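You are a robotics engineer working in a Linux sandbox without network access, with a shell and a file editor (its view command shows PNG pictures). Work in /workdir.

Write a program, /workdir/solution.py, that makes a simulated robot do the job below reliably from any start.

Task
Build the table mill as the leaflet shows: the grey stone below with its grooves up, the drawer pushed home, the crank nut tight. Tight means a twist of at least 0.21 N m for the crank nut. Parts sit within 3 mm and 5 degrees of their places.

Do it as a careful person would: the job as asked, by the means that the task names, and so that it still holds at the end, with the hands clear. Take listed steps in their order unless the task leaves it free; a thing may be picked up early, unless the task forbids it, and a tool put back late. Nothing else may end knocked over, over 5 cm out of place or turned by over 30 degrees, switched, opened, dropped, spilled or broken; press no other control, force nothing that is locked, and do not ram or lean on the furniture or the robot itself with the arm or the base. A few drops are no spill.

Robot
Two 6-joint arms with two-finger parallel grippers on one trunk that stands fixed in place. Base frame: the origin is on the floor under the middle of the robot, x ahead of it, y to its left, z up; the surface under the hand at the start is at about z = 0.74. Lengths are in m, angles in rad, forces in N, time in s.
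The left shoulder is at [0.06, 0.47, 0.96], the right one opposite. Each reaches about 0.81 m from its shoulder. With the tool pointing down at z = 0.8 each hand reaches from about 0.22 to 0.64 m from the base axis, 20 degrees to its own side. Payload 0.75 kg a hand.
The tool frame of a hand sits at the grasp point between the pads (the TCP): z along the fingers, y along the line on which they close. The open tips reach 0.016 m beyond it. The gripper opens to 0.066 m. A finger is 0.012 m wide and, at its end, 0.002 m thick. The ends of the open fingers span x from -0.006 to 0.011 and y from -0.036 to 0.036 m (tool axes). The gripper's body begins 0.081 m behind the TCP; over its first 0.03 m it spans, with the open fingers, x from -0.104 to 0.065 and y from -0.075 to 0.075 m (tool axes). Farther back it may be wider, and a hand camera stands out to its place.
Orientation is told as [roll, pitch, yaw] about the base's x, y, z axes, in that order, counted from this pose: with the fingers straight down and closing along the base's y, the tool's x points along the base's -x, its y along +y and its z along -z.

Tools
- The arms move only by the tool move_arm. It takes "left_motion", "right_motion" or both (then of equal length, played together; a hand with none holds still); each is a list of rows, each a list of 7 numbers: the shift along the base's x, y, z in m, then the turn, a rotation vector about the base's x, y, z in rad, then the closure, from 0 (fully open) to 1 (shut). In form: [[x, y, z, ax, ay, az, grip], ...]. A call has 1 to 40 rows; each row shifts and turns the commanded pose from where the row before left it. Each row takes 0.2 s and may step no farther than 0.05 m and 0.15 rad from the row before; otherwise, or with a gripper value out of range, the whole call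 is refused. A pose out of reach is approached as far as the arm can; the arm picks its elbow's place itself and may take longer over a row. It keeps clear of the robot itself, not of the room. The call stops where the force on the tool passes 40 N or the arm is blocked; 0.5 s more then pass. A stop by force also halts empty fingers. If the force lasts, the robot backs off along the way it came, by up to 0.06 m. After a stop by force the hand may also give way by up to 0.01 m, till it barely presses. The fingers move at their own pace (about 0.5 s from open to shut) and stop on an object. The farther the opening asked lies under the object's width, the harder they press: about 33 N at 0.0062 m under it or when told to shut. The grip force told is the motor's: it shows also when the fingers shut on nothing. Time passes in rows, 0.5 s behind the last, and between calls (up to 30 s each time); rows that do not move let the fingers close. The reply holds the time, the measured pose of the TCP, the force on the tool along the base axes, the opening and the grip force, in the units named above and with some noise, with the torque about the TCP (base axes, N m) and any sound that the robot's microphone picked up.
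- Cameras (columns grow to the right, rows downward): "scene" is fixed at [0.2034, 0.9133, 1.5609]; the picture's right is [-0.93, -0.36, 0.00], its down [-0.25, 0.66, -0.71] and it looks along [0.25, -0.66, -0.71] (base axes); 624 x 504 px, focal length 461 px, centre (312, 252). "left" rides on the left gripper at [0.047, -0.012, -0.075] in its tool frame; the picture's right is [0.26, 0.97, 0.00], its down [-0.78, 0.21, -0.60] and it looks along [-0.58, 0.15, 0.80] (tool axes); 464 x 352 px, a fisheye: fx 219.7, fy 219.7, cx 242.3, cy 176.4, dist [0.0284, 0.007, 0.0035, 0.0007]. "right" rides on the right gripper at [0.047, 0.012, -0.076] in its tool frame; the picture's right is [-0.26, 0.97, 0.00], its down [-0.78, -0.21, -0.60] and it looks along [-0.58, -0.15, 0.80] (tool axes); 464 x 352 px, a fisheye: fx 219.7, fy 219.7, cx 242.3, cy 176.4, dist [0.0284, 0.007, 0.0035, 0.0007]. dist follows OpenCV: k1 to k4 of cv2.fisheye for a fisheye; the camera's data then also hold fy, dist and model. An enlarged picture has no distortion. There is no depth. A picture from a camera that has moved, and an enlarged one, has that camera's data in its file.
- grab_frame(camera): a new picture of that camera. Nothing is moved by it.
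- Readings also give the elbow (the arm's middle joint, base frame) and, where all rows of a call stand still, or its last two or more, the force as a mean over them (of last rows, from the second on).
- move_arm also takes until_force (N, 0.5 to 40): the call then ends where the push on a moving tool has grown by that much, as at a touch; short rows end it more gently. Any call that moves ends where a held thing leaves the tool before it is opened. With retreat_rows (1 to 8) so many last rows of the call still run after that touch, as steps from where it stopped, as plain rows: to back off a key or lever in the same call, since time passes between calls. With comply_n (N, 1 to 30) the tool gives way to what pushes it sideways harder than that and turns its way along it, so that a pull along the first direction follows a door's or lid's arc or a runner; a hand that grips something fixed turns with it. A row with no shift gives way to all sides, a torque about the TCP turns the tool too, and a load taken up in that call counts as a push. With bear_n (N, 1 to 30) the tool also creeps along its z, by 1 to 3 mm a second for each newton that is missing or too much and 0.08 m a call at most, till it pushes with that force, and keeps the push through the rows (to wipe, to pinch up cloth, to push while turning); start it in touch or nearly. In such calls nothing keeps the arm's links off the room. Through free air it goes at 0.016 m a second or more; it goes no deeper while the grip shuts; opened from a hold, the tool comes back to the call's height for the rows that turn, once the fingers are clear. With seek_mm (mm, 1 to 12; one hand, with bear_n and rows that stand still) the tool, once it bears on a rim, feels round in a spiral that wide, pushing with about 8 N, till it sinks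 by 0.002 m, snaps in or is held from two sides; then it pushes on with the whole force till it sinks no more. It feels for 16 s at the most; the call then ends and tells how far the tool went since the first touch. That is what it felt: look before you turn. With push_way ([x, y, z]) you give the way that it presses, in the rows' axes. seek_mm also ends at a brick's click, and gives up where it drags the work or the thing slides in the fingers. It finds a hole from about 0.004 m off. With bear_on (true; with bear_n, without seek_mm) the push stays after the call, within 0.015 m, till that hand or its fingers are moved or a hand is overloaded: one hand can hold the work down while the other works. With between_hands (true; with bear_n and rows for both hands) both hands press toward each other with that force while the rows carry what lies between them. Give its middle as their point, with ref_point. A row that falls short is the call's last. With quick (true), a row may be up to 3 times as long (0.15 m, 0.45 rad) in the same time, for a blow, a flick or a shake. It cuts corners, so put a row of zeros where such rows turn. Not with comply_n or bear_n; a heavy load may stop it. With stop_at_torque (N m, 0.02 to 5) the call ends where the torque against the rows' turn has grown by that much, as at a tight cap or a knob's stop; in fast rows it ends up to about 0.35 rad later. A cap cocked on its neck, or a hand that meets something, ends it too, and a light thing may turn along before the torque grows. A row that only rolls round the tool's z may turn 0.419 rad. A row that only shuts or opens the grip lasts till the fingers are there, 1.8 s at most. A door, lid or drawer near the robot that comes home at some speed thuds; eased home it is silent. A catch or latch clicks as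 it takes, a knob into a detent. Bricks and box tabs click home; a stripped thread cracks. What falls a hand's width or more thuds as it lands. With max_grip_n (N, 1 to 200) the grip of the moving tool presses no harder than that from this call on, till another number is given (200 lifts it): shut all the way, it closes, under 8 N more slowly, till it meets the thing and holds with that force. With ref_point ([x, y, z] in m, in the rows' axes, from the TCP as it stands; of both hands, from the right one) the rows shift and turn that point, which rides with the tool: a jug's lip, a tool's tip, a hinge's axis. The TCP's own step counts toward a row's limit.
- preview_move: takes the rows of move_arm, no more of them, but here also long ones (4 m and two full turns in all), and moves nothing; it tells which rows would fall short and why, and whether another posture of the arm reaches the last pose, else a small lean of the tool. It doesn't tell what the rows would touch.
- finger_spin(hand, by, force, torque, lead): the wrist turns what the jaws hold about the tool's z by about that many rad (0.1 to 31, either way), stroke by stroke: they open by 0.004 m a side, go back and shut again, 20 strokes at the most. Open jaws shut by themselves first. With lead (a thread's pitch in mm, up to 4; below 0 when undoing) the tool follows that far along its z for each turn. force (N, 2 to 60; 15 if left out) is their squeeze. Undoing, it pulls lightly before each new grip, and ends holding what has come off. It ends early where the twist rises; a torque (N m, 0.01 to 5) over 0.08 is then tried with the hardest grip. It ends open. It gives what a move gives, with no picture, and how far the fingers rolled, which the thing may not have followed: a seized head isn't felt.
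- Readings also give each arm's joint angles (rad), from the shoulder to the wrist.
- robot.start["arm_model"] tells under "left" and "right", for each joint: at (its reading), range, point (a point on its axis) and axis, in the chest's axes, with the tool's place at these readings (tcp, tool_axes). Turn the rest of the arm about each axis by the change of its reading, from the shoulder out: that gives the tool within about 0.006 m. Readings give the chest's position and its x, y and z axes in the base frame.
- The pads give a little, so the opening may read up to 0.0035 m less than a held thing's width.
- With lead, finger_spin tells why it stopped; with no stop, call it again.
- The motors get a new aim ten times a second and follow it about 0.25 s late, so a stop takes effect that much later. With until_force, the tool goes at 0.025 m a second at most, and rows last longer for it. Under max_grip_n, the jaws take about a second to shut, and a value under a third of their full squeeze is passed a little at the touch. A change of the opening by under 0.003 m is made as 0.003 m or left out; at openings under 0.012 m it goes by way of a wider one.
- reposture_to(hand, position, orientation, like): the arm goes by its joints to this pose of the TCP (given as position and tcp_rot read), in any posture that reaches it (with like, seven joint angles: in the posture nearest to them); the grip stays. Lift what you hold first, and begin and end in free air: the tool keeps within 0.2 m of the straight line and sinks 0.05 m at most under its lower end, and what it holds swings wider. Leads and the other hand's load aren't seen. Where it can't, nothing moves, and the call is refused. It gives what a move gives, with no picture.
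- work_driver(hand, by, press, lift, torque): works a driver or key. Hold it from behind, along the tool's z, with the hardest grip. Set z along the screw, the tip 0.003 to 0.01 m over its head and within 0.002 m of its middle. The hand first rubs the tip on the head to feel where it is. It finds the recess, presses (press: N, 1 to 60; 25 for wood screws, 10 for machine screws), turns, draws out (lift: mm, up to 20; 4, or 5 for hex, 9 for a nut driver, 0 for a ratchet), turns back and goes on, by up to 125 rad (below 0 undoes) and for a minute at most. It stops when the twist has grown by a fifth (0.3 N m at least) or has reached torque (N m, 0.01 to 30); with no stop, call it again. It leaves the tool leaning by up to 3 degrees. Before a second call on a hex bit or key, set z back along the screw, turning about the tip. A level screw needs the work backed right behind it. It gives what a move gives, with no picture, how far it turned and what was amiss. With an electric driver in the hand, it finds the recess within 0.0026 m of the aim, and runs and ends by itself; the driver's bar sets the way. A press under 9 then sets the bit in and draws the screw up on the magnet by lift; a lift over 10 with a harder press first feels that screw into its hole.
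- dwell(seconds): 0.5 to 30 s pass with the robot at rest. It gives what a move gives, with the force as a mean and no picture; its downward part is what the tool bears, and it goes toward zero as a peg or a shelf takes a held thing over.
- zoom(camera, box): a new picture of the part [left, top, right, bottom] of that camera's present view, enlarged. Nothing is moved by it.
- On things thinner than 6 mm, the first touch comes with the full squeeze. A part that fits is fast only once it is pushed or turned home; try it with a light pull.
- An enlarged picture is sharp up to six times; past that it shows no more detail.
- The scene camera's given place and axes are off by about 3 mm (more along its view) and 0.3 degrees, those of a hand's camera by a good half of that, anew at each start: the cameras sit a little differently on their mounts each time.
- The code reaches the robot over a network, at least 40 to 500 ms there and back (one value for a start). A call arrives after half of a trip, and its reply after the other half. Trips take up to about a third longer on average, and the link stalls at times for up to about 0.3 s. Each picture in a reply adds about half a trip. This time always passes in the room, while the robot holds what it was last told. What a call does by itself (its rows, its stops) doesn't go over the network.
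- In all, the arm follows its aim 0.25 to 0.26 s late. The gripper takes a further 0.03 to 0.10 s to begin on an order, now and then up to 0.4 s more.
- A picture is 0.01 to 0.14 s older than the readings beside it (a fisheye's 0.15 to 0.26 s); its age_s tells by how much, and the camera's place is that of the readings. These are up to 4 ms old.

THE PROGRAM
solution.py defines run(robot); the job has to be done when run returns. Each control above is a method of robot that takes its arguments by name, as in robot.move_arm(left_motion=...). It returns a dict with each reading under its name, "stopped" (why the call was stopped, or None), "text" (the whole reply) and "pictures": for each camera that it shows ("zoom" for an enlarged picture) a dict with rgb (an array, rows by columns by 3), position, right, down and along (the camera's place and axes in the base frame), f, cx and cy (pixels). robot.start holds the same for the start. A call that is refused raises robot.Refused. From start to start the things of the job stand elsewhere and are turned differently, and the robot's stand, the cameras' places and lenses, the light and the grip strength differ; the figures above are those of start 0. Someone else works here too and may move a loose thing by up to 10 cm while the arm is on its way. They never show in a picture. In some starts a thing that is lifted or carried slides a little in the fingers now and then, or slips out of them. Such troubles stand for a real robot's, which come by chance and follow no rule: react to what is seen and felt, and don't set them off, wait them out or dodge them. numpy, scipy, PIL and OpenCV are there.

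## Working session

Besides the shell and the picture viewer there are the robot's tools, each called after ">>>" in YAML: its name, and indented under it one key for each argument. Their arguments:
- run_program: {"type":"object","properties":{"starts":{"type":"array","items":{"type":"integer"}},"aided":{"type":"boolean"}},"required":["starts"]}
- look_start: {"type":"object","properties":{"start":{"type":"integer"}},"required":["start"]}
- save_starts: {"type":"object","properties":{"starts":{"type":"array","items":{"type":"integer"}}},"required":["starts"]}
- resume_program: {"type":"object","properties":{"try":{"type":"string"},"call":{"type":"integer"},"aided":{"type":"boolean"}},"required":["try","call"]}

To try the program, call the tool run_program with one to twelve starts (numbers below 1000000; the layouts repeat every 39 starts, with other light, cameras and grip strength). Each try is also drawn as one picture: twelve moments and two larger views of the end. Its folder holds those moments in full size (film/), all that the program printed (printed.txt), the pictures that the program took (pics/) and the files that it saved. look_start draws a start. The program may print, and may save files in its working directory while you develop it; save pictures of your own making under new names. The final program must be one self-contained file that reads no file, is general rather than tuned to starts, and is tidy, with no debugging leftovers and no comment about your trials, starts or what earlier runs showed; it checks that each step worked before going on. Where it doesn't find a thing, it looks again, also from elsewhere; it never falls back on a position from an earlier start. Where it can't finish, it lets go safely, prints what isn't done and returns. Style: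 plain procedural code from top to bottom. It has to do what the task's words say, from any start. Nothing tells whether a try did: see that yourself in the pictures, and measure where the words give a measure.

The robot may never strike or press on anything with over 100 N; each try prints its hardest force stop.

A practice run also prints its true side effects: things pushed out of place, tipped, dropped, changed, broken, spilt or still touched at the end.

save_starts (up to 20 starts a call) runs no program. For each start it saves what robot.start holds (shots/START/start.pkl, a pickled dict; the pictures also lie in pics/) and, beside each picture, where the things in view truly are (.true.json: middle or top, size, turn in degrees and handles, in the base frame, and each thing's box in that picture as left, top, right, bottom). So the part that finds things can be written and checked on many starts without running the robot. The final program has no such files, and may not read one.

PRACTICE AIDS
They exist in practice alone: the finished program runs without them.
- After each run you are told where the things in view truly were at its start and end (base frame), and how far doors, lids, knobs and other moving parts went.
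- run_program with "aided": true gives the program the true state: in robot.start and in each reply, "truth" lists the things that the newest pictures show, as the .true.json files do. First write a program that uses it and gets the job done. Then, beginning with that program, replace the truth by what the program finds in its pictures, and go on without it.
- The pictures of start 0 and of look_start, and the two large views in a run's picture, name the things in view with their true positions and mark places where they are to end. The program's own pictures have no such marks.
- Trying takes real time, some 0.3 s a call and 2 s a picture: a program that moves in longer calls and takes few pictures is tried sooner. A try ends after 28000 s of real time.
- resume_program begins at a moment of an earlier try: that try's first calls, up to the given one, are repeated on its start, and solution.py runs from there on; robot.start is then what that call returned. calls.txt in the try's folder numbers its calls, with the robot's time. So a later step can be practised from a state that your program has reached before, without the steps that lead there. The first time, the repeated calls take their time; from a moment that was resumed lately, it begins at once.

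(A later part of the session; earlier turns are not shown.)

```bash
cd /workdir && cat src/75_finish.py src/80_job.py
```

```text
# ---------------------------------------------------------------- the drawer and the nut

TIGHT = 0.34        # the twist that is put on the nut, N m; the task asks for 0.21
SWEEP = 44          # of one stroke on the nut, degrees
PAST_NUT = 0.038    # the opening at which the fingers swing back round the nut


def on_base(place, yaw=0):
    return PLACE['base'] @ pose(np.array(place) * MM, rot_z(yaw * DEG))


def push_drawer():
    """Pushes the drawer home with the fingertips on either side of its knob."""
    opening, ahead = 0.026, PLACE['base'][:3, 0]
    front = apply(PLACE['drawer'], np.array([-25.2, 0, 20]) * MM)
    way = (on_base(DRAWER_HOME) - PLACE['drawer'])[:3, 3] @ ahead
    hands, others = list(ARM), fixed_bodies('drawer')
    turns = [PLACE['base'][:3, :3] @ rot_y(-tilt * DEG) @ TOOL_DOWN @ rot_z(roll) for tilt in (24, 32, 40, 48, 56)
             for roll in (0, np.pi)]
    corners = [max(np.array([[-1.6, 0, 16], [8.5, 0, 16]]) * MM, key=lambda p: R @ p @ ahead) for R in turns]
    tools = np.array([pose(front - R @ p, R) for R, p in zip(turns, corners)])
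    stages = [shifted(tools, along * ahead + up * UP) for along, up in ((-0.015, 0.025), (-0.012, 0), (way, 0))]

    def check(h, k):
        return tightness(min(gap(hand_bodies(T[k], opening), others, floor=True) for T in stages)), (hands[h], k)

    plan = cheapest(np.array([np.max([strain(hand, T) for T in stages], 0) for hand in hands]), check, 16)[1]
    if plan is None:
        raise Setback('no hand can get at the drawer to push it')
    hand, k = plan
    make_room(OTHER[hand], posed_bodies(hand, [T[k] for T in stages], opening))
    ARM[hand]['grip'] = 1 - opening / FULL_OPENING
    travel(hand, stages[0][k])
    calibrate(snap(hand))
    settle(hand, stages[1][k], 2 * MM, corners[k], 4)
    slide(hand, shifted(tools[k], -0.004 * ahead), 0.008, point=corners[k])
    if way > 0.012:
        slide(hand, shifted(tools[k], (way - 0.008) * ahead), 0.008, 5, corners[k], 0.1)
    left = slide(hand, shifted(tools[k], (way + 0.006) * ahead), 0.003, 2, corners[k], 0.1)
    PLACE['drawer'] = shifted(PLACE['drawer'], np.clip(way + 0.006 - left, 0, way) * ahead)
    slide(hand, shifted(tool_pose(hand), -0.035 * ahead + 0.015 * UP), 0.015, point=corners[k], askew=0.1)
    check_base()
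    confirm('drawer', hand, [OTHER[hand], 'scene'], spread_of([4 * MM, 1 * MM, 0.5 * MM], 0.01))


def plan_strokes():
    """The hand, and its grasp on the nut, that can swing clockwise round the stud through a whole stroke."""
    hands, others, steps = list(ARM), fixed_bodies('nut'), range(SWEEP // 4 + 1)
    holds = np.array([[pose(14.5 * MM * UP, rot_z(-az * DEG) @ rot_y(-tilt * DEG) @ TOOL_DOWN @ rot_z(roll))
                       @ pose([-2.5 * MM, 0, -12 * MM]) for tilt in range(14, 39, 3) for roll in (0, np.pi)]
                      for az in range(0, 360, 4)])
    tools, known = on_base(NUT_HOME) @ holds, {}

    def room(k, i):
        if (k, i) not in known:
            known[k, i] = gap(hand_bodies(tools[k, i], PAST_NUT), others)
        return known[k, i]

    def check(h, k, i):
        cost = 2 * tightness(min(room((k + step) % len(holds), i) for step in steps) - 1 * MM)
        if cost == np.inf:
            return cost, None
        more, away = way_out(hands[h], tools[k, i], PAST_NUT, (MESH['nut'], on_base(NUT_HOME)), others)
        return cost + more, (hands[h], holds[k, i], away)

    each = np.array([hold_costs(hand, 'nut', tools, 0.008) for hand in hands])
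    plan = cheapest(np.max([np.roll(each, -step, 1) for step in steps], 0), check, 2000)[1]
    if plan is None:
        raise Setback('no hand has room to turn the nut')
    return plan


def tighten():
    """Runs the nut down its thread with a light grip, stroke by stroke, then turns it tight with a firm one."""
    hand, G, away = plan_strokes()
    arm, point = ARM[hand], inv(G)[:3, 3]
    bias = {0: np.zeros(6), SWEEP: np.zeros(6)}     # by how much the joints fall short at the ends of a stroke

    def height():
        return (PLACE['nut'] - on_base(NUT_HOME))[2, 3]

    def tool_at(angle):
        return shifted(on_base(NUT_HOME, -angle), height() * UP) @ G

    def swing(end):
        start = -rotvec((tool_pose(hand) @ inv(tool_at(0)))[:3, :3])[2] / DEG
        shares = np.linspace(0, 1, 9)[1:]
        with suppress(Slip):
            follow(hand, [joints_for(hand, tool_at(start + s * (end - start))) + s * bias[end] for s in shares], 2)
            bias[end] += 0.6 * (joints_for(hand, tool_at(end)) - arm['q'])

    def twist_felt():
        return (arm['wrench'][3:] + np.cross((tool_pose(hand) - PLACE['nut'])[:3, 3], arm['wrench'][:3]))[2]

    def wring(wanted):
        """One stroke with the hardest grip, which ends where that twist is felt. Returns whether it was."""
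        set_opening(hand, 0, max_grip_n=200)
        twists = [0.0]
        for step in np.diff([joints_for(hand, tool_at(angle)) for angle in range(0, SWEEP + 1, 4)], axis=0):
            if np.mean(twists[-2:]) < wanted:
                with suppress(Slip):
                    follow(hand, [arm['q'] + step / 2, arm['q'] + step], 2)
                twists.append(twist_felt())
        set_opening(hand, PAST_NUT)
        return np.mean(twists[-2:]) >= wanted

    def look():
        check_base()
        turns = [twist(np.r_[0, 0, 0, angle * UP], middle('nut')) for angle in (-0.35, 0.35)]
        if not measure('nut', views('nut', hand), spread_of([0.6 * MM, 0.6 * MM, 1 * MM], [0, 0, 0.25]),
                       motions=turns):
            raise Setback('the nut is not to be made out on its stud')

    PLACE['nut'] = pose(PLACE['nut'][:3, 3], rot_z(heading(PLACE['nut'][:3, 0])))
    busy = posed_bodies(hand, [tool_at(0), tool_at(SWEEP), shifted(tool_at(0), away)], PAST_NUT)
    make_room(OTHER[hand], busy)
    arm['grip'] = 1 - PAST_NUT / FULL_OPENING
    travel(hand, shifted(tool_at(0), away))
    try:
        look()
        for share in (0.9, 0.4):
            settle(hand, shifted(tool_at(0), share * away), 2.5 * MM, point, 3)
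        look()
        slide(hand, tool_at(0), 0.007, point=point)
        settle(hand, tool_at(0), 1.2 * MM, point, 3)
        friction, spare = [], 10
        for stroke in range(120):
            set_opening(hand, 0, max_grip_n=6)
            swing(SWEEP)
            friction.append(twist_felt())
            set_opening(hand, PAST_NUT)
            swing(0)
            if stroke % 4 == 0:
                look()
            spare -= height() < 2 * MM
            if spare == 0:
                break
        else:
            raise Setback('the nut does not run down its thread')
        for stroke in range(10):
            look()
            settle(hand, tool_at(0), 1.2 * MM, point, 3)
            tight = wring(np.percentile(friction, 25) + max(TIGHT - 0.02 * stroke, 0.26))
            check_base()
            swing(0)
            if tight:
                return
        raise Setback('the nut does not get tight')
    finally:
        set_opening(hand, PAST_NUT, max_grip_n=200)
        back_away(hand, PAST_NUT, away)


# ---------------------------------------------------------------- keeping track

LOOKS = [((0.34, 0.42, 0.96), 0, 0.1, 0), ((0.46, 0.44, 0.96), 0, 0.25, -1.3), ((0.50, 0.24, 0.97), -0.45, 0.45, 0),
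         ((0.40, 0.12, 0.98), -1.3, 0.35, 0), ((0.33, 0.20, 0.98), -0.7, 0.0, 1.3)]


def look_round(hand):
    """Takes the hand over its half of the mat, and learns the errors of its camera and arm. Returns the pictures."""
    side, arm, pics = 1 if hand == 'left' else -1, ARM[hand], []
    for k, (p, az, tilt, roll) in enumerate(LOOKS):
        arm['grip'] = 0.0 if k % 2 == 0 else 0.5
        R = rot_z(side * az) @ rot_y(-tilt) @ TOOL_DOWN @ rot_z(side * roll)
        travel(hand, pose(np.multiply(p, [1, side, 1]), R))
        pics.append((snap(hand), arm['width'], arm['q']))
    calibrate_mount(hand, [(pic, width) for pic, width, _ in pics])
    for pic, width, q in pics:
        arm['width'] = width
        take_reading(hand, chain(hand, q)[0])
        pic.update(T=lens_of(hand)['T'], robot=robot_in_view(hand))
        pic['sure'] = calibrate(pic)
    go_home(hand)
    return [with_areas(pic) for pic, _, _ in pics if pic['sure']]


def loose():
    return [name for name in STEPS if name in PLACE and name not in RIG['mounted'] and not holder(name)]


def review(names, pics):
    """Measures the parts anew, and forgets the places of those that the pictures don't bear out."""
    for name in names:
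        near = [pic for pic in pics if shows(pic, middle(name))]
        if not measure(name, near, lying_prior(name, PLACE[name]), enough=0):
            forget(name)


def look_down(centre):
    """Pictures of that square of the table from the nearer free hand: one, or none if it can't get there."""
    hand = min(ARM, key=lambda h: norm(ARM[h]['shoulder'] - centre) + bool(ARM[h]['held']))
    T = plan_lookout(hand, grid(centre, 0.7 * TILE, 0.03), arm_bodies(OTHER[hand]), np.zeros(3), 0.9)
    vias = None if T is None or ARM[hand]['held'] else plan_way(hand, joints_for(hand, T))
    if vias is None:
        return []
    ARM[hand]['grip'] = 0.0
    pass_through(hand, vias)
    pic = snap(hand)
    calibrate(pic)
    return [with_areas(pic)]


def search(pics):
    """Looks for the missing parts in the pictures, then square by square, also from nearby and for fallen ones."""
    doubtful = find_in(pics)
    last_seen = [RIG['lost'].get(name, PLACE['base'])[:3, 3] for name in missing()]
    for centre in sorted(tile_centres(), key=lambda c: min((norm(c - p) for p in last_seen), default=0)):
        if missing():
            pics = pics + look_down(centre)
            here = [dict(pic, areas=[area for area in pic['areas'] if norm(area[0] - centre) < TILE]) for pic in pics]
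            here = [pic for pic in here if pic['areas']]
            doubtful += find_in(here) + find_in(here, upright=False)
    accept(doubtful, 0.28)


def survey():
    """Finds the base and all parts, and gets to know the cameras and arms."""
    for hand, arm in ARM.items():
        choose_home(hand)
        follow(hand, np.linspace(arm['q'], joints_for(hand, arm['home']), 24)[1:])
    PLACE.clear()
    find_kit()
    tiles = scene_tiles()
    calibrate_scene(tiles)
    PLACE.update({f'leg{k + 1}': T for k, T in enumerate(leg_stands()[:4])}, spindle=PLACE['block'])
    found = find_in(tiles)
    pics = tiles + look_round('left') + look_round('right')
    found = [judged(name, T, pics) for merit, T, name in found if merit > 0.15]
    for _, _, name in found:
        PLACE.pop(name, None)
    accept(found)
    review(loose(), pics)
    search(pics)


def astray():
    """The mounted parts that the scene camera ought to see in their places, and doesn't."""
    pic = snap('scene', apply(PLACE['base'], [-0.02, -0.03, 0.1]), 0.19)
    fits = {name: align([pic], bodies_of([name]), all_but(name), middle(name), spread_of(1 * MM, 0.01), 0)
            for name in RIG['mounted']}
    return [name for name, fit in fits.items()
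            if fit['count'] >= 60 and fit['score'] < 0.25 and share_seen('scene', name) > 0.2]


def inspect():
    """Strikes off the mounted parts that are not to be seen in their places even with both arms out of the way."""
    if astray():
        for hand in ARM:
            go_home(hand)
        find_base()
        for name in astray():
            RIG['mounted'].remove(name)
            forget(name)


def take_stock():
    """Gets the hands clear, and finds out anew what they hold and where everything is."""
    for hand, arm in ARM.items():
        if arm['held'] and arm['width'] < SHUT:
            forget(arm['held'])
            arm['held'] = None
        for _ in range(4):
            if gap(load_bodies(hand, arm['q']), fixed_bodies(arm['held']), 0.02, True) < 0.015:
                lift(hand, 0.025)
        if not arm['held']:
            go_home(hand)
    find_base()
    inspect()
    for hand, arm in ARM.items():
        if arm['held']:
            try:
                check_hold(hand, ['scene'])
            except Setback:
                put_away(hand)
                go_home(hand)
    tiles = scene_tiles()
    review([name for name in loose() if share_seen('scene', name) > 0.5], tiles)
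    search(tiles)


def all_in_place():
    """Whether the loose parts that the scene camera sees still lie where they did."""
    pics = [snap('scene', apply(PLACE['mat'], [-0.05, y, 0]), 0.27) for y in (-0.27, 0.27)]
    for name in loose():
        near = [pic for pic in pics if pic and shows(pic, middle(name))]
        if near and share_seen('scene', name) > 0.7:
            prior = lying_prior(name, PLACE[name])
            if (fitted(name, PLACE[name], near, prior, middle(name), 0)[0] < 0.45
                    and not measure(name, views(name, None, ['scene']), prior)):
                return False
    return True


# ---------------------------------------------------------------- the job

def seat_of(name):
    return on_base(STEPS[name][0], -90 if name == 'crank' else 0)


def sits(name, seat, share=0.75):
    """Whether the part is at that seat, to this share of the 3 mm and 5 degrees that the task allows."""
    centre = MESH[kind(name)]['centre']
    off = difference(PLACE[name] @ pose(centre), seat @ pose(centre))
    fold = FOLD[kind(name)]
    yaw = 0 if fold == ROUND else wrap(heading((inv(seat) @ PLACE[name])[:3, 0]), 2 * np.pi / fold)
    yaw *= 1.4 if name == 'crank' else 1    # the nut may drag it along a little
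    return norm(off[:3] * [1, 1, 0.7]) < share * 3 * MM and np.hypot(yaw, lean(PLACE[name])) < share * 5 * DEG


def is_set(name, share=0.75):
    """Whether the part has been set in its place: the drawer anywhere on its runners, the nut on its stud."""
    if name not in PLACE or holder(name):
        return False
    off = (inv(seat_of(name)) @ PLACE[name])[:3, 3]
    if name == 'nut':
        return norm(off[:2]) < 2.5 * MM and off[2] < 3.5 * MM and lean(PLACE['nut']) < 0.1
    if name == 'drawer':
        return -0.01 < off[0] < 0.08 and sits(name, seat_of(name) @ pose([off[0], 0, 0]), 1.2)
    return sits(name, seat_of(name), share)


def bearer_offset(name, seat):
    """How far aside of the seat the tips stand over which the part has to go."""
    if name not in BEARERS:
        return 0
    things, height = BEARERS[name]
    return (np.mean([apply(PLACE[thing], height * MM * UP) for thing in things], 0) - seat[:3, 3]) * [1, 1, 0]


def mount(name):
    """Gets the part onto its seat, by way of the other hand or of a stop on the mat if need be."""
    clear, entry = np.array(STEPS[name][1:]) * MM
    if not all_in_place():
        take_stock()
    tries = 0
    for move in range(12):
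        if name not in PLACE:
            raise Setback(f'the {kind(name)} is not to be found')
        seat, hand = seat_of(name), holder(name)
        seats, rise = seat @ twins(name), clear + 0.02
        if hand is None:
            if is_set(name, 0.7 + 0.1 * tries + 0.1 * RIG['whim']):
                return
            taking = plan_fetching(name, seats, rise)[1]
            if taking is None:
                raise Setback(f'no hand can get at the {kind(name)}')
            take(name, taking, max(0.045, rise * (norm((PLACE[name] - seat)[:2, 3]) < 0.02)))
            continue
        cost, plan = plan_setting(hand, name, seats, rise)
        other, passing = plan_passing(hand, name, finishing(name, seats, rise)) if cost > 12 else (np.inf, None)
        other += 1 + move
        if other < cost and 'taking' in passing:
            hand_over(hand, passing)
        elif other < cost:
            set_down(hand, passing, *[dict(leg=15, spindle=25).get(kind(name), 5) * MM] * 2)
        elif plan:
            set_down(hand, plan, clear, entry, bearer_offset(name, seat))
            tries += not holder(name)
            check_base()
        else:
            put_away(hand)
            raise Setback(f'the {kind(name)} had to be laid down again')
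    raise Setback(f'the {kind(name)} does not come to sit right')


def fit_drawer():
    if not is_set('drawer'):
        mount('drawer')
    for tries in range(3):
        push_drawer()
        if sits('drawer', on_base(DRAWER_HOME), 0.7 + 0.1 * tries):
            return
    raise Setback('the drawer does not go home')


def undone():
    return [name for name in STEPS if name not in RIG['mounted']] + ([] if RIG['tight'] else ['tightening'])


def next_step():
    """Does the first of the leaflet's steps that is still to be done, and looks the mill over."""
    name = undone()[0]
    for hand, arm in ARM.items():
        if arm['held'] not in (None, name):
            put_away(hand)
    if name == 'tightening':
        tighten()
        RIG['tight'] = True
        for hand in ARM:
            go_home(hand)
    else:
        fit_drawer() if name == 'drawer' else mount(name)
        RIG['mounted'].append(name)
    inspect()


def persist(step):
    """Tries a step until it works, taking stock after each setback. Returns whether it did."""
    for attempt in range(9):
        RIG['whim'] = 0.5 * attempt
        try:
            if attempt and step is not survey:
                take_stock()
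            if undone():
                step()
            return True
        except (Setback, RIG['robot'].Refused) as setback:
            print(f'Trying anew: {setback}.')
    return False


def run(robot):
    connect(robot)
    for step in [survey] + [next_step] * (len(STEPS) + 8):
        if not undone() or not persist(step):
            break
    for hand, arm in ARM.items():
        with suppress(Setback, robot.Refused):
            if arm['held']:
                put_away(hand)
            go_home(hand)
    print('Not done: ' + ', '.join(undone()) + '.' if undone() else 'The mill is built and its nut is tight.')
```

```bash
cd /workdir && export OMP_NUM_THREADS=1 OPENBLAS_NUM_THREADS=1 && (time python3 tmp/t2.py 0 2>&1 | tail -30) ; cat src/40_arm.py
```

```text
0 drawer:1.0 l0 | bed:3.3 l0 | spindle:1.0 l15 | rynd:2.8 l15 | runner:1.4 l0 | case:1.0 l0 | damsel:0.7 l15 | leg1:2.8 l45 | leg2:5.7 l52 | leg3:6.8 r0 >S[ 350 -165] (7s) | leg4:2.1 r38 | frame:3.4 r15 >H30 | hopper:4.5 r38 >H38 | crank:4.4 l45 | lid:2.3 l38 | nut:2.9 r38 | strokes r tilt 29 az 72 camz -0.48 (1s)


# ---------------------------------------------------------------- the arms

UPPER_ARM, FOREARM, HAND_LENGTH, ELBOW_BEND = 0.3058, 0.3000, 0.1997, 0.1960
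LEAST_BEND = 0.27
FULL_OPENING = 0.066
TOOL_DOWN = np.diag([-1.0, 1.0, -1.0])
OTHER = dict(left='right', right='left')
JOINT_ENDS = np.array([[-3.0, -1.78, 0.45, -3.0, 0.03, -3.0], [3.0, 1.21, 3.05, 3.0, 2.18, 3.0]])
FRICTION = np.array([3.8, 11.0, 5.0, 2.5, 1.8, 3.0]) * 1e-3    # how far a joint trails its aim, rad
DROOP = np.array([[0, 48, 0, 0, 0, 0], [0, 20, 38, 54, 54, 0]]) * 1e-3    # per lever of elbow and of hand, rad / m
SPRING = 450                                                   # of the tool, up and down, N / m
PACE = 0.005                                                   # a row's step near things, m

# What separates the true tool from its reading: six joint offsets, a shift of the arm, a shift of the tool, and a
# remainder (shift, turn) that holds only near the present posture.
ERROR_SPREAD = np.r_[0.010, 0.015, 0.015, [0.04] * 3, [0.008] * 3, [0.002] * 3, [0.0009] * 3, [0.003] * 3]

ARM = {}       # hand -> what is known of that arm
PLACE = {}     # name of a thing -> its pose
RIG = {}       # the robot, the scene camera, and how far the job has got


class Setback(Exception):
    """A step did not go as meant, and has to be planned anew."""


class Slip(Setback):
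    """The fingers lost what they gripped."""


def chain(hand, q):
    """The tool's pose, and the joints' places and axes, at joint angles q."""
    shoulder = ARM[hand]['shoulder']
    waist = rot_z(q[0])
    elbow = shoulder + waist @ rot_y(q[1] + ELBOW_BEND)[:, 2] * UPPER_ARM
    forearm = waist @ rot_y(q[1] + q[2])
    wrist = elbow + forearm[:, 2] * FOREARM
    rolled = forearm @ rot_z(q[3])
    R = rolled @ rot_y(q[4]) @ rot_z(q[5])
    return (pose(wrist + R[:, 2] * HAND_LENGTH, R), np.array([shoulder, shoulder, elbow, wrist, wrist, wrist]),
            np.array([UP, waist[:, 1], waist[:, 1], forearm[:, 2], rolled[:, 1], R[:, 2]]))


def solve(hand, p, R, least_bend=0.0):
    """Joint angles for (arrays of) tool positions and orientations; out of reach, the arm is stretched that far."""
    w = p - R[..., 2] * HAND_LENGTH - ARM[hand]['shoulder']
    waist = np.arctan2(w[..., 1], w[..., 0])
    cosine = ((w * w).sum(-1) - UPPER_ARM ** 2 - FOREARM ** 2) / (2 * UPPER_ARM * FOREARM)
    elbow = np.arccos(np.clip(cosine, -1, np.cos(least_bend)))
    upper = (np.arctan2(np.hypot(w[..., 0], w[..., 1]), w[..., 2])
             - np.arctan2(FOREARM * np.sin(elbow), UPPER_ARM + FOREARM * np.cos(elbow)))
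    c, s = np.cos(waist)[..., None], np.sin(waist)[..., None]
    out, y = c * R[..., 0, :] + s * R[..., 1, :], c * R[..., 1, :] - s * R[..., 0, :]
    c, s = np.cos(upper + elbow)[..., None], np.sin(upper + elbow)[..., None]
    x, z = c * out - s * R[..., 2, :], s * out + c * R[..., 2, :]
    return np.stack([waist, upper - ELBOW_BEND, elbow + ELBOW_BEND, np.arctan2(y[..., 2], x[..., 2]),
                     np.arccos(np.clip(z[..., 2], -1, 1)), np.arctan2(z[..., 1], -z[..., 0])], -1)


def jacobian(hand, q, point):
    _, places, axes = chain(hand, q)
    return np.c_[np.cross(axes, point - places), axes].T


def droop(hand, q):
    """How far the joints give way under the arm's own weight."""
    T, places, axes = chain(hand, q)
    weights = np.array([places[2], apply(T, -HAND_LENGTH / 2 * UP)])
    return (DROOP * np.cross(axes, weights[:, None] - places)[..., 2]).sum(0)


def tool_pose(hand, q=None):
    """Where the tool truly is when the joints read q."""
    error = ARM[hand]['error']
    T = chain(hand, (ARM[hand]['q'] if q is None else q) + error[:6])[0]
    return pose(T[:3, 3] + error[6:9] + T[:3, :3] @ error[9:12] + error[12:15], rot(error[15:]) @ T[:3, :3])


def joints_for(hand, T):
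    """What the joints read when the tool is truly at T (one pose or an array of them)."""
    error = ARM[hand]['error']
    R = rot(-error[15:]) @ T[..., :3, :3]
    return solve(hand, T[..., :3, 3] - error[6:9] - R @ error[9:12] - error[12:15], R) - error[:6]


def hand_bodies(T, width, camera=True):
    fingers = [(m, T @ pose([0, side * width / 2, 0])) for side in (1, -1) for m in FINGER[side]]
    return fingers + [(PALM, T)] + [(CAMERA_MOUNT, T)] * camera


def link_bodies(hand, q):
    q = q + ARM[hand]['error'][:6]
    shoulder, elbow = chain(hand, q)[1][1:3] + ARM[hand]['error'][6:9]
    return [(UPPER_LINK, pose(shoulder, rot_z(q[0]) @ rot_y(q[1]))),
            (FORE_LINK, pose(elbow, rot_z(q[0]) @ rot_y(q[1] + q[2])))]


def arm_bodies(hand, q=None):
    q = ARM[hand]['q'] if q is None else q
    return hand_bodies(tool_pose(hand, q), ARM[hand]['width']) + link_bodies(hand, q)


def carry_along(hand):
    if ARM[hand]['held']:
        PLACE[ARM[hand]['held']] = tool_pose(hand) @ ARM[hand]['in_hand']


def take_reading(hand, T):
    """Notes the tool's read pose. The error's remainder fades with the way that the arm has gone."""
    arm = ARM[hand]
    q = solve(hand, T[:3, 3], T[:3, :3])
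    way = norm(q - arm['q'])
    keep = np.r_[np.ones(12), np.full(6, np.exp(-way / 0.7 - min(10 * way, 0.06)))]
    arm['error'] = arm['error'] * keep
    arm['doubt'] = arm['doubt'] * np.outer(keep, keep) + np.diag((1 - keep ** 2) * ERROR_SPREAD ** 2)
    arm['q'] = q
    carry_along(hand)


def read_pose(reply, hand):
    turn = Rotation.from_euler('xyz', reply[hand + '_tcp_rot']).as_matrix()
    return pose(reply[hand + '_position'], turn @ TOOL_DOWN)


def note(reply):
    for hand, arm in ARM.items():
        take_reading(hand, read_pose(reply, hand))
        arm['width'] = reply[hand + '_width']
        force = reply.get(hand + '_mean force', reply[hand + '_wrist_force'])
        arm['wrench'] = np.r_[force, reply[hand + '_ft_torque']]


def connect(robot):
    RIG.update(robot=robot, scene=picture(robot.start['pictures']['scene']), mounted=[], tight=False, lost={}, whim=0.0)
    for hand in OTHER:
        T = read_pose(robot.start, hand)
        lens = picture(robot.start['pictures'][hand])
        ARM[hand] = dict(shoulder=np.add(robot.start['chest position'], robot.start['arm_model'][hand]['point'][1]),
                         error=np.zeros(18), doubt=np.diag(ERROR_SPREAD ** 2), slack=np.zeros(6), grip=0.0, held=None,
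                         lens=lens, told_mount=inv(T) @ lens['T'], mount=inv(T) @ lens['T'])
        ARM[hand]['q'] = ARM[hand]['aim'] = solve(hand, T[:3, 3], T[:3, :3])
    note(robot.start)


# ---------------------------------------------------------------- moving

def stretch(hand, a, b):
    """About how far any point of the hand goes between two postures."""
    way = difference(chain(hand, a)[0], chain(hand, b)[0])
    return max(norm(way[:3]) + 0.12 * norm(way[3:]), 0.12 * np.abs(a - b).max())


def send(hand, aims, rest=0, **options):
    """Leads the motors' aim through these joint angles. Returns why the arm stopped early, if it did."""
    arm = ARM[hand]
    before = chain(hand, arm['aim'])[0]
    rows = []
    for aim in aims:
        T = chain(hand, aim)[0]
        aim = np.clip(solve(hand, T[:3, 3], T[:3, :3], LEAST_BEND) if aim[2] < 0.5 else aim, *JOINT_ENDS)
        T = chain(hand, aim)[0]
        step = difference(T, before)
        count = int(max(norm(step[:3]) / 0.049, norm(step[3:]) / 0.148)) + 1
        rows += [[*(step / count).tolist(), arm['grip']]] * count
        before, arm['aim'] = T, aim
    rows += [[0, 0, 0, 0, 0, 0, arm['grip']]] * rest
    for first in range(0, len(rows), 40):
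        reply = RIG['robot'].move_arm(**{hand + '_motion': rows[first:first + 40]}, **options)
        note(reply)
        if reply['stopped'] or 'out of reach' in reply['text']:
            arm.update(aim=arm['q'], slack=np.zeros(6))
            return reply['stopped'] or 'is at the end of its reach'
    return None


def halt_if(hand, stopped):
    if stopped:
        raise (Slip if 'left the tool' in stopped else Setback)(f'the {hand} arm {stopped.split(";")[0]}')


def follow(hand, path, rest=0, **options):
    """Takes the joints through the path, allowing for their friction and droop."""
    arm = ARM[hand]
    at, aim, aims = arm['q'], arm['aim'], []
    for q in path:
        step = q - at
        slack = np.clip(arm['slack'] + step * FRICTION / 0.0005, -FRICTION, FRICTION)
        aim = aim + step + slack - arm['slack'] + droop(hand, q) - droop(hand, at)
        aims.append(aim)
        at, arm['slack'] = q, slack
    halt_if(hand, send(hand, aims, rest, **options))


def set_opening(hand, width, **options):
    ARM[hand]['grip'] = float(np.clip(1 - width / FULL_OPENING, 0, 1))
    send(hand, [], 1, **options)


def relax(hand, joints=1):
    """Takes the motors' aim to where the tool, as it stands, presses no more. joints: which of them yield."""
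    arm = ARM[hand]
    send(hand, [arm['aim'] + joints * (arm['q'] + arm['sag'] - arm['aim'])], 1)
    arm['slack'] = arm['slack'] * (1 - joints)


def within_reach(hand, T, point):
    """The pose T, tipped about this point of the tool if that is needed to keep the elbow bent."""
    centre, wrist = apply(T, [point, -HAND_LENGTH * UP])
    lever = np.cross(wrist - centre, unit(ARM[hand]['shoulder'] - wrist))
    for angle in np.arange(0, 0.25, 0.004):
        tipped = twist(np.r_[0, 0, 0, angle * unit(lever)], centre) @ T
        if joints_for(hand, tipped)[2] > 0.56:
            break
    return tipped


def miss(hand, T, point=(0, 0, 0)):
    """Shift of a point of the tool, and turn, that are left to reach T."""
    return difference(T @ pose(point), tool_pose(hand) @ pose(point))


def nudge(hand, T, point=(0, 0, 0), askew=0.022):
    """One short move that takes a point of the tool to where it is at T. The arm makes small turns inexactly, so
    unless the tool is more askew than that, the aim is only shifted, by what does best against the friction."""
    arm, left = ARM[hand], miss(hand, T, point)
    q, aim, slack = arm['q'], arm['aim'], arm['slack']
    if norm(left[3:]) > askew:
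        follow(hand, np.linspace(q, joints_for(hand, T), int(norm(left[:3]) / PACE) + 2)[1:], 1)
        return
    aimed = chain(hand, aim)[0]
    effect = jacobian(hand, q, apply(chain(hand, q)[0], point))
    cause = np.linalg.inv(jacobian(hand, aim, aimed[:3, 3]))[:, :3]
    rng = np.random.default_rng(0)
    bands = FRICTION * rng.uniform(0.8, 1.3, (24, 6))
    slacks = bands * np.clip(1.1 * slack / FRICTION + 0.2 * rng.normal(size=(24, 6)), -1, 1)
    shift = left[:3]
    for spread in (6, 3, 1.5, 0.7, 0.3):
        shifts = shift + spread * MM * np.r_[np.zeros((1, 3)), rng.normal(size=(200, 3))]
        leads = slacks + (shifts @ cause.T)[:, None]
        misses = ((leads - np.clip(leads, -bands, bands)) @ effect.T - left) * [1, 1, 0.5, 0.02, 0.02, 0.02]
        shift = shifts[(misses ** 2).sum((1, 2)).argmin()]
    shares = np.linspace(0, 1, int(norm(left[:3]) / PACE) + 2)[1:, None]
    halt_if(hand, send(hand, [solve(hand, p, aimed[:3, :3]) for p in aimed[:3, 3] + shares * shift], 1))
    moved, asked = arm['q'] - q, arm['aim'] - aim
    arm['slack'] = np.where((moved * asked > 0) & (np.abs(moved) > 0.005), np.sign(moved) * FRICTION,
                            np.clip(slack + asked - moved, -FRICTION, FRICTION))


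def settle(hand, T, within=1.0 * MM, point=(0, 0, 0), tries=6, askew=0.022):
    """Brings the tool to T, so that this point of it is right to within that much sideways."""
    for _ in range(tries):
        left = miss(hand, T, point)
        if norm(left[3:]) < askew and norm(left[:3] * [1, 1, 0.4]) < within:
            return
        nudge(hand, T, point, askew)


def slide(hand, T, stride=0.012, push=4.0, point=(0, 0, 0), askew=0.035):
    """Moves a point of the tool straight to where it is at T, stride by stride, unless something holds it back with
    about that force. Returns how much of the way is left."""
    way = miss(hand, T, point)[:3]
    length, direction = norm(way), unit(way)
    done, behind = 0.0, 0.0
    for _ in range(int(length / stride) + 14):
        goal = min(done + stride, length)
        nudge(hand, shifted(T, (goal - length) * direction), point, askew)
        before, done = done, length - miss(hand, T, point)[:3] @ direction
        behind = behind + goal - done if done - before < 0.6 * (goal - before) else 0.0
        if done > length - 1.2 * MM or behind * SPRING > push:
            break
    return length - done
real	0m27.898s
user	0m26.793s
sys	0m0.414s
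```

```bash
cd /workdir && cat src/20_models.py | cut -c1-200; cat dev/hooks.py
```

```text
# ---------------------------------------------------------------- the kit

TABLE_TOP = 0.740
MAT_TOP = 0.752
QUARTERS = [rot_z(k * np.pi / 2) for k in range(4)]
HALF_TURN = QUARTERS[2]
LEG_HOLES = [(68, -68), (68, 68), (-68, 68), (-68, -68)]
STUD = (0, -140)


def nut_solid():
    a = np.arange(36) * np.pi / 18
    lobes = 13.9 + 1.15 * np.cos(6 * a)
    rings = [(8.8, 0), (8.8, 6.7), (lobes, 6.7), (lobes, 17.8), (4.6, 17.8), (4.6, 0)]
    return skin([np.c_[r * np.cos(a), r * np.sin(a), a * 0 + z] for r, z in rings], 'brass', True)


def frame_solids():
    half = [box(-80, 80, 57, 79, 0, 12, 'maple'), box(26, 38, -57, 57, 0, 12, 'maple'),
            box(-26, 26, 26, 38, 0, 12, 'maple'), hole(68, 68, 12, 6), hole(-68, 68, 12, 6)]
    return half + [placed(s, HALF_TURN) for s in half]


KNOB = placed(lathe([(3.5, 25), (6, 37), (5, 39.2)], 'brass', 16), rot_y(-np.pi / 2), (0, 0, 16.5))
MESH = dict(
    base=mesh(box(-85, 85, -85, 85, 44, 60, 'oak'), box(-85, 85, -174.5, 85, 0, 8, 'oak'),
              box(-83, 83, 27.7, 83, 8, 44, 'oak'), box(-83, 83, -83, -27.7, 8, 44, 'oak'),
              box(-31.7, 31.7, -171.3, -85, 8, 60, 'oak'), box(-155, -85, -40, 40, 0, 8, 'oak'),
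              box(-154, -85, 27.5, 37, 8, 15.3, 'walnut', 3), box(-154, -85, -37, -27.5, 8, 15.3, 'walnut', 3),
              *[hole(x, y, 60, 5.5) for x, y in LEG_HOLES],
              *[placed(box(64, 76, -18, 18, 60, 68, 'walnut', 3), R) for R in QUARTERS],
              lathe([(13.5, 60), (13.5, 65), (11.4, 68), (7, 68), (5.3, 66), (5.3, 60)], 'brass', hollow=True),
              lathe([(14, 60), (14, 66)], 'brass', at=STUD), lathe([(4, 66), (4, 97), (2.8, 98)], 'steel', 16, STUD)),
    mat=mesh(box(-245, 105, -515, 425, -12, 0, 'mat')),
    rack=mesh(box(-17, 17, -92, 92, 0, 14, 'walnut')),
    block=mesh(box(-17, 17, -17, 17, 0, 24.6, 'oak')),
    drawer=mesh(skin([rectangle(-25.2, 38.8, -26, 26, z, inset) for z, inset in ((0, 0), (32, 0), (32, 4), (3, 4))],
                     'maple'), KNOB),
    knob=mesh(KNOB),
    bed=mesh(lathe([(50, 0), (50, 9), (50, 17.4), (50, 24), (14.2, 24), (14.2, 0)],
                   ['grey', 'iron'] + ['grey'] * 4, 40, hollow=True)),
    spindle=mesh(lathe([(3.5, 0), (5, 2), (5, 62), (3.5, 64)], 'steel', 16)),
    rynd=mesh(lathe([(24, 0), (24, 2), (16, 2), (16, 11), (13.5, 14), (5.5, 14), (5.5, 0)], 'iron', hollow=True)),
    runner=mesh(lathe([(50, 0), (50, 11.2), (50, 21.6), (50, 30), (16.5, 30), (16.5, 0)],
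                      ['cream', 'iron'] + ['cream'] * 4, 40, hollow=True)),
    case=mesh(lathe([(63, 0), (63, 74), (26, 74), (26, 64), (56, 64), (56, 0)], 'maple', 8, hollow=True),
              *[lathe([(63.8, z), (63.8, z + 5.5), (62, z + 5.5), (62, z)], 'brass', 8, hollow=True)
                for z in (14.5, 52.5)]),
    damsel=mesh(lathe([(9.4, 0), (9.4, 12), (6.8, 16), (6.8, 28.4), (8.9, 30), (8.9, 53), (7, 55)], 'brass', 16)),
    leg=mesh(lathe([(3, 0), (5, 3), (5, 15), (8.9, 15), (8.9, 24), (8.3, 26), (8.3, 104), (8.9, 106),
                    (8.9, 115), (5, 115), (5, 127), (3, 130)], 'walnut', 16)),
    frame=mesh(*frame_solids()),
    hopper=mesh(lathe([(22, 0), (25, 4), (25, 14), (32, 14), (32, 18), (29, 18), (48, 56), (48, 72), (44, 72),
                       (44, 56), (8, 7), (8, 0)], 'walnut', 4, hollow=True)),
    lid=mesh(box(-49, 49, -49, 49, 7.5, 11.6, 'maple'), box(-40, 40, -40, 40, 0, 7.5, 'maple'),
             lathe([(8.9, 11.6), (8.9, 28), (6, 31)], 'walnut', 16)),
    crank=mesh(lathe([(13, 0), (13, 14), (4.6, 14), (4.6, 0)], 'iron', hollow=True),
               box(10, 59, -6.6, 6.6, 0.5, 8, 'iron'),
               prism([(-10, 7.5), (-37.6, 18.4), (-43.6, 0), (-37.6, -18.4), (-10, -7.5)], 0.5, 13.7, 'iron'),
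               lathe([(7.8, 8), (7.8, 43), (5.3, 46)], 'red', 16, (53, 0))),
    nut=mesh(nut_solid()))

# The leaflet's order. For each part: its seat on the base (mm), and the heights over the seat (mm) at which it is
# free of everything and at which its fit begins. The drawer's seat is on its runners, the nut's on top of its thread.
STEPS = dict(drawer=((-127, 0, 8), 8, 8), bed=((0, 0, 60), 8, 8), spindle=((0, 0, 44), 40, 24),
             rynd=((0, 0, 84), 24, 24), runner=((0, 0, 86), 22, 12), case=((0, 0, 60), 64, 8),
             damsel=((0, 0, 98), 36, 10),
             **{f'leg{k + 1}': ((x, y, 45), 15, 15) for k, (x, y) in enumerate(LEG_HOLES)},
             frame=((0, 0, 160), 15, 15), hopper=((0, 0, 158), 17, 14), crank=((*STUD, 66), 32, 32),
             lid=((0, 0, 223), 8, 8), nut=((*STUD, 87.5), 10.5, 10.5))
DRAWER_HOME = (-58, 0, 8)
NUT_HOME = (*STUD, 80)

# What a part is slipped onto where that has some play: the things, and the height of their tips (mm).
BEARERS = dict(rynd=(['spindle'], 64), runner=(['rynd'], 14), damsel=(['spindle'], 64),
               frame=(['leg1', 'leg2', 'leg3', 'leg4'], 130))

# For each kind of part: how far out its fit reaches (mm), and how far askew it may go in and be let go (rad).
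FITS = dict(drawer=(30, 0.04), bed=(14, 0.04), spindle=(5, 0.025), rynd=(6, 0.04), runner=(16, 0.04), case=(60, 0.04),
            damsel=(9, 0.025), leg=(9, 0.018), frame=(96, 0.016), hopper=(25, 0.04), crank=(5, 0.03), lid=(40, 0.04),
            nut=(5, 0.04))
SLIM = ('spindle', 'damsel', 'leg')
HEAVY = ('bed', 'runner', 'case')

# In how many turns about its upright axis a part looks the same; ROUND stands for any.
ROUND = 24
FOLD = dict(drawer=1, bed=ROUND, spindle=ROUND, rynd=ROUND, runner=ROUND, case=8, damsel=ROUND, leg=ROUND, frame=2,
            hopper=4, lid=4, crank=1, nut=6)

# Where the fingers may pinch a part: the middle, the heading of the closing line in degrees (None: upright), the
# width, how far the tips reach past the middle, and a cost for the less firm holds.
PINCHES = dict(
    drawer=[((x, 0, 25), 90, 52, 6, 0.1) for x in (-14, 7, 28)]
    + [((x, y, 26), 90, 4, 6, 0.3) for x in (-5, 18) for y in (-24, 24)]
    + [((x, 0, 28), 0, 4, 5, 0.5) for x in (-23.2, 36.8)],
    bed=[((0, 32, 22), 90, 39, 11, 0)],
    spindle=[((0, 0, z), 90, 10, depth, cost) for z, depth, cost in ((54, 7, 0), (44, 7, 0.2), (50, 2, 1))],
    rynd=[((0, 0, 10), 90, 32, 4.5, 0)],
    runner=[((0, 33, 28), 90, 36, 9, 0)],
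    case=[((0, 44.5, 71), 90, 38, 8.5, 0)],
    damsel=[((0, 0, z), 90, 18, depth, cost)
            for z, depth, cost in ((47, 7, 0), (38, 7, 0.3), (7, 7, 0.5), (46, 4, 0.6), (45, 2, 1.3), (6, 3, 1.3))],
    leg=[((0, 0, z), 90, 17, 9, 0) for z in (35, 50, 65, 80, 95)] + [((0, 0, z), 90, 17, 4, 0.8) for z in (55, 75)],
    frame=[((x, 68, 7), 90, 22, 5, abs(x) / 100) for x in (-52, 0, 52)]
    + [((32, y, 7), 0, 12, 5, abs(y) / 150) for y in (-44, 0, 44)] + [((0, 32, 7), 90, 12, 5, 0)],
    hopper=[((x, 46, 65), 90, 4, 6, abs(x) / 50) for x in (-20, 0, 20)] + [((0, 0, 7), 90, 50, 6, 0.3)],
    lid=[((0, 0, 22), a, 18, 6, 0) for a in range(0, 90, 15)],
    crank=[((0, 0, 9), a, 26, 6, 0) for a in (60, 75, 90, 105, 120)] + [((-33, 0, 8), 90, 33, 5, 1.5)]
    + [((24, 0, 5), 90, 13, 3, 1.0)] + [((53, 0, 30), a, 16, 8, 1 + 2 * np.sin(a * DEG)) for a in range(0, 180, 15)],
    nut=[((0, 0, 13), 90, 26, 5, 0)])


# ---------------------------------------------------------------- the robot's shape

def finger_meshes(side):
    """A finger's end, whose edges are known exactly, and the rest of it."""
    flip = np.diag([1, side, 1])
    joint = rectangle(-17.6, 16.8, 4.4, 21.8, -28)
    end = mesh(placed(skin([joint, rectangle(-1.6, 8.5, -0.1, 1, 16)], 'hand'), flip), grain=2)
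    lengthwise = (end['V'][end['E']][:, :, 2] > -20 * MM).any(1)
    end.update({key: end[key][lengthwise] for key in ('E', 'sides', 'drawn')})
    rest = [rectangle(-22, 22, 6, 27, -85), rectangle(-28, 29, 6, 27, -56), rectangle(-24, 29, 5, 27, -43), joint]
    return end, mesh(placed(skin(rest, 'hand'), flip), grain=6)


FINGER = {side: finger_meshes(side) for side in (1, -1)}
PALM = mesh(prism([(-24, -76), (20, -76), (28, 0), (20, 76), (-24, 76), (-38, 0)], -105, -74, 'hand'),
            box(-36, 28, -28, 28, -225, -105, 'hand'),
            placed(prism([(-117, -122), (-76, -145), (-36, -137), (-36, -110), (-104, -89)], -26, 26, 'hand'),
                   rot_x(np.pi / 2)), grain=10)
CAMERA_MOUNT = mesh(box(22, 65, -24, 24, -88, -70, 'hand'), grain=7)
UPPER_LINK = mesh(box(-25, 25, -26, 26, 0, 255, 'hand'), box(-25, 85, -57, 57, 255, 325, 'hand'), grain=20)
FORE_LINK = mesh(box(-30, 32, -57, 57, -20, 55, 'hand'), box(-28, 30, -34, 34, 55, 322, 'hand'), grain=20)
PEDESTAL = mesh(lathe([(105, -220), (105, -60), (60, -60), (60, 40)], 'hand', 8), grain=20)


# ---- development hooks
import os, sys, time, pickle, copy, traceback
os.makedirs('dbg', exist_ok=True)
np.set_printoptions(precision=1, suppress=True, linewidth=200)
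cv2.setNumThreads(1)
DEV = dict(n=0, t=0.0, log=open('log.txt', 'w'), depth=0, k=0, cpu=time.process_time())
def fmt(x): return '[' + ' '.join(f'{v:.1f}'.replace('-0.0', '0').replace('.0', '') for v in x) + ']' if isinstance(x, np.ndarray) and x.ndim == 1 else str(x)
def log(*a):
    DEV['log'].write(f"[{DEV['n']} {DEV['t']:.0f} {time.process_time() - DEV['cpu']:.0f}]" + ' ' * DEV['depth'] + ' ' + ' '.join(' '.join(map(fmt, a)).split()) + '\n'); DEV['log'].flush()
class Proxy:
    def __init__(s, r): s.r = r; s.start = r.start; s.Refused = r.Refused
    def __getattr__(s, name):
        f = getattr(s.r, name)
        def call(**k):
            r = f(**k); DEV['n'] += 1; DEV['t'] = r.get('t', DEV['t'])
            if name not in ('grab_frame', 'zoom'):
                DEV['g'] = max(r['left_gripper_force'], r['right_gripper_force'])
                extra = [l for l in r['text'].split('\n') if l and not l.startswith(('t:', 'left_', 'right_', 'chest')) and 'joints allow' not in l and 'stops so far' not in l]
                if extra or r['stopped']: log('REPLY', r['stopped'], extra)
            if DEV.get('until', 1e9) < DEV['t']: raise RuntimeError('time')
            return r
        return call
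def traced(name, show=None, state=False):
    f = globals()[name]
    def g(*a, **k):
        if state: save_state(name)
        log('>', name, *[x for x in a if isinstance(x, (str, float, int))]); DEV['depth'] += 1
        try: r = f(*a, **k)
        except Setback as e: log('! Setback', e); raise
        finally: DEV['depth'] -= 1
        if show: log('<', name, show(r, *a, **k))
        return r
    globals()[name] = g
def flat(t): return [y for x in t for y in flat(x)] if isinstance(t, tuple) else [t]
def quiet(name, show):
    f = globals()[name]
    def g(*a, **k):
        n = DEV['n']; r = f(*a, **k); log(name, f"({DEV['n'] - n})", *flat(show(r, *a, **k))); return r
    globals()[name] = g
def save_state(tag):
    rig = {k: v for k, v in RIG.items() if k not in ('robot', 'scene')}
    slim = lambda p: {k: v for k, v in p.items() if k in ('T', 'f', 'dist', 'c', 'valid', 'robot') and k != 'robot'}
    pickle.dump(dict(ARM={h: dict(a, lens=slim(a['lens'])) for h, a in ARM.items()}, PLACE=PLACE, RIG=dict(rig, scene=slim(RIG['scene']))), open(f"dbg/state_{DEV['n']}.pkl", 'wb'))
def overlay(pic, bodies, others, tag, crop=None):
    im = np.clip(255 * (pic['rgb'] / 255) ** 0.8, 0, 255).astype(np.uint8)
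    im = cv2.resize(im, None, fx=2, fy=2, interpolation=cv2.INTER_CUBIC)
    for B, O, col in ((others, bodies, (0, 200, 255)), (bodies, others, (0, 255, 0))):
        if B:
            u = ((project(pic, outline(pic, B, O, gap=2, most=1500)[0]) + .5) * 2).astype(int)
            ok = (u[:, 0] >= 0) & (u[:, 1] >= 0) & (u[:, 0] < im.shape[1]) & (u[:, 1] < im.shape[0]); im[u[ok, 1], u[ok, 0]] = col
    if pic.get('camera') != 'scene': im = im[::-1, ::-1]
    cv2.imwrite(f"dbg/{DEV['n']:04d}_{tag}_{pic.get('camera')}.jpg", im[..., ::-1], [1, 85])
_picture = picture
def picture(d): return dict(_picture(d), rgb=d['rgb'])
_align = align
def align(*a, **k):
    DEV['fit'] = _align(*a, **k); return DEV['fit']
_measure = measure
def measure(name, pics, prior, *a, **k):
    T0 = PLACE[name]; c = MESH[kind(name)]['centre']; r = _measure(name, pics, prior, *a, **k); T = PLACE[name]
    each = [refine([p], [(MESH[kind(name)], T)], all_but(name), apply(T0, c), prior * 1e-3, np.zeros(prior.shape[1]), (1,), 300) for p in pics]
    score = sum(e['support'] for e in each) / max(1, sum(e['count'] for e in each))
    log('measure', name, r, f"score {score:.2f}", ' '.join(f"{p['camera'][0]}:{e['score']:.2f}/{e['count']}" for p, e in list(zip(pics, each))[:4]), 'moved', difference(T @ pose(c), T0 @ pose(c)) * 1e3)
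    if DRAW or not r or score < 0.52:
        for p in pics[:3]: overlay(p, [(MESH[kind(name)], T)], all_but(name), name)
    if name in STEPS and norm((T - seat_of(name))[:2, 3]) < 0.01: log('  OFF', name, difference(T, seat_of(name))[:5] * 1e3, 'yaw', round(np.degrees(wrap(heading((inv(seat_of(name)) @ T)[:3, 0]), 2 * np.pi / FOLD[kind(name)])), 1), holder(name) or 'free')
    return r
_calibrate = calibrate
def calibrate(pic, *a):
    h = pic['camera']; T0 = tool_pose(h); r = _calibrate(pic, *a); f = DEV['fit']
    log('calibrate', h, r, f"score {f['score']:.2f}/{f['count']}", difference(tool_pose(h), T0) * 1e3, 'r', ARM[h]['error'][12:] * 1e3)
    if not r: overlay(pic, all_but(), [], 'cal')
    return r
_send = send
def send(hand, aims, rest=0, **o):
    r = _send(hand, aims, rest, **o); a = ARM[hand]
    print(hand, a['held'], *np.r_[a['q'], a['aim'], a['slack'], a['wrench'], a['width']].round(4), file=DEV.setdefault('j', open('joints.txt', 'a')), flush=True)
    return r
def tilt_of(T): return round(np.degrees(np.arccos(-T[2, 2])))
DRAW = False
quiet('settle', lambda r, h, T, within=0, point=(0, 0, 0), *a, **k: (h, miss(h, T, point) * 1e3))
quiet('slide', lambda r, h, T, stride=0, push=0, point=(0, 0, 0), *a, **k: (h, f'left {r * 1e3:.1f}', miss(h, T, point) * 1e3, ARM[h]['wrench'][:3]))
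quiet('travel', lambda r, h, T: (h, miss(h, T, (0, 0, 0)) * 1e3))
quiet('relax', lambda r, h, *a: (h, ARM[h]['wrench'][:3]))
quiet('set_opening', lambda r, h, w, **k: (h, f"{w * 1e3:.1f} -> {ARM[h]['width'] * 1e3:.1f}"))
quiet('calibrate_mount', lambda r, h, s: (h, difference(ARM[h]['mount'], ARM[h]['told_mount']) * 1e3, DEV['fit']['score']))
quiet('plan_fetching', lambda r, name, *a: (name, round(r[0], 1), r[1] and (r[1]['hand'], 'tilt', tilt_of(PLACE[name] @ r[1]['G']), 'camz', round((PLACE[name] @ r[1]['G'])[2, 0], 2), 'w', round(r[1]['width'] * 1e3, 1), 'at', r[1]['G'][:3, 3] * 1e3)))
_check_base = check_base
def check_base():
    T = PLACE['base']; r = _check_base(); log('check_base', f"{DEV['fit']['score']:.2f}/{DEV['fit']['count']}", difference(PLACE['base'], T)[[0, 1, 5]] * 1e3); return r
_accept = accept
def accept(found, least=0.4):
    _accept(found, least)
    for name in sorted({f[2] for f in found}):
        if name not in PLACE or max(f[0] for f in found if f[2] == name) < 0.5: log('finds', name, name in PLACE, *[f"{s:.2f}@{(apply(T, MESH[kind(name)]['centre'])[:2] * 1e3).round()}" for s, T, n in sorted(found, key=lambda f: -f[0]) if n == name][:5])
for _n in ('survey', 'take', 'hand_over', 'set_down', 'push_drawer', 'tighten', 'take_stock', 'put_away'): traced(_n, state=_n != 'survey')
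quiet('all_in_place', lambda r: r)
quiet('plan_strokes', lambda r: (r[0], 'tilt', tilt_of(r[1]), 'az', round(np.degrees(heading(r[1][:3, 2]))), 'camz', round(r[1][2, 0], 2)))
_follow = follow
def follow(hand, path, rest=0, **o):
    _follow(hand, path, rest, **o); a = ARM[hand]
    if rest == 2: log('swing', len(path), 'az', round(np.degrees(heading(tool_pose(hand)[:3, 2]))), 'TZ', round((a['wrench'][3:] + np.cross((tool_pose(hand) - PLACE['nut'])[:3, 3], a['wrench'][:3]))[2], 2), 'w', round(a['width'] * 1e3, 1), 'g', DEV.get('g'), (tool_pose(hand) - PLACE['nut'])[:3, 3] * 1e3, a['wrench'][:3])
traced('mount', state=True)
_print = print
def print(*a, **k):
    if 'file' not in k: log('PRINT', *a)
    _print(*a, **k)
QUIET = True
_run = run
def run(robot):
    try: (main if 'main' in globals() else _run)(Proxy(robot))
    except Exception: log(traceback.format_exc()); _print(traceback.format_exc()[-300:])
    import resource; save_state('end'); log('END', 'MB', resource.getrusage(0).ru_maxrss // 1024)
def restore(robot, path):
    s = pickle.load(open(path, 'rb')); ARM.update(s['ARM']); PLACE.update(s['PLACE']); RIG.update(mounted=[], lost={}, whim=0.0); RIG.update(s['RIG'], robot=robot); DEV['n'] = int(path.split('_')[-1][:-4])
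```

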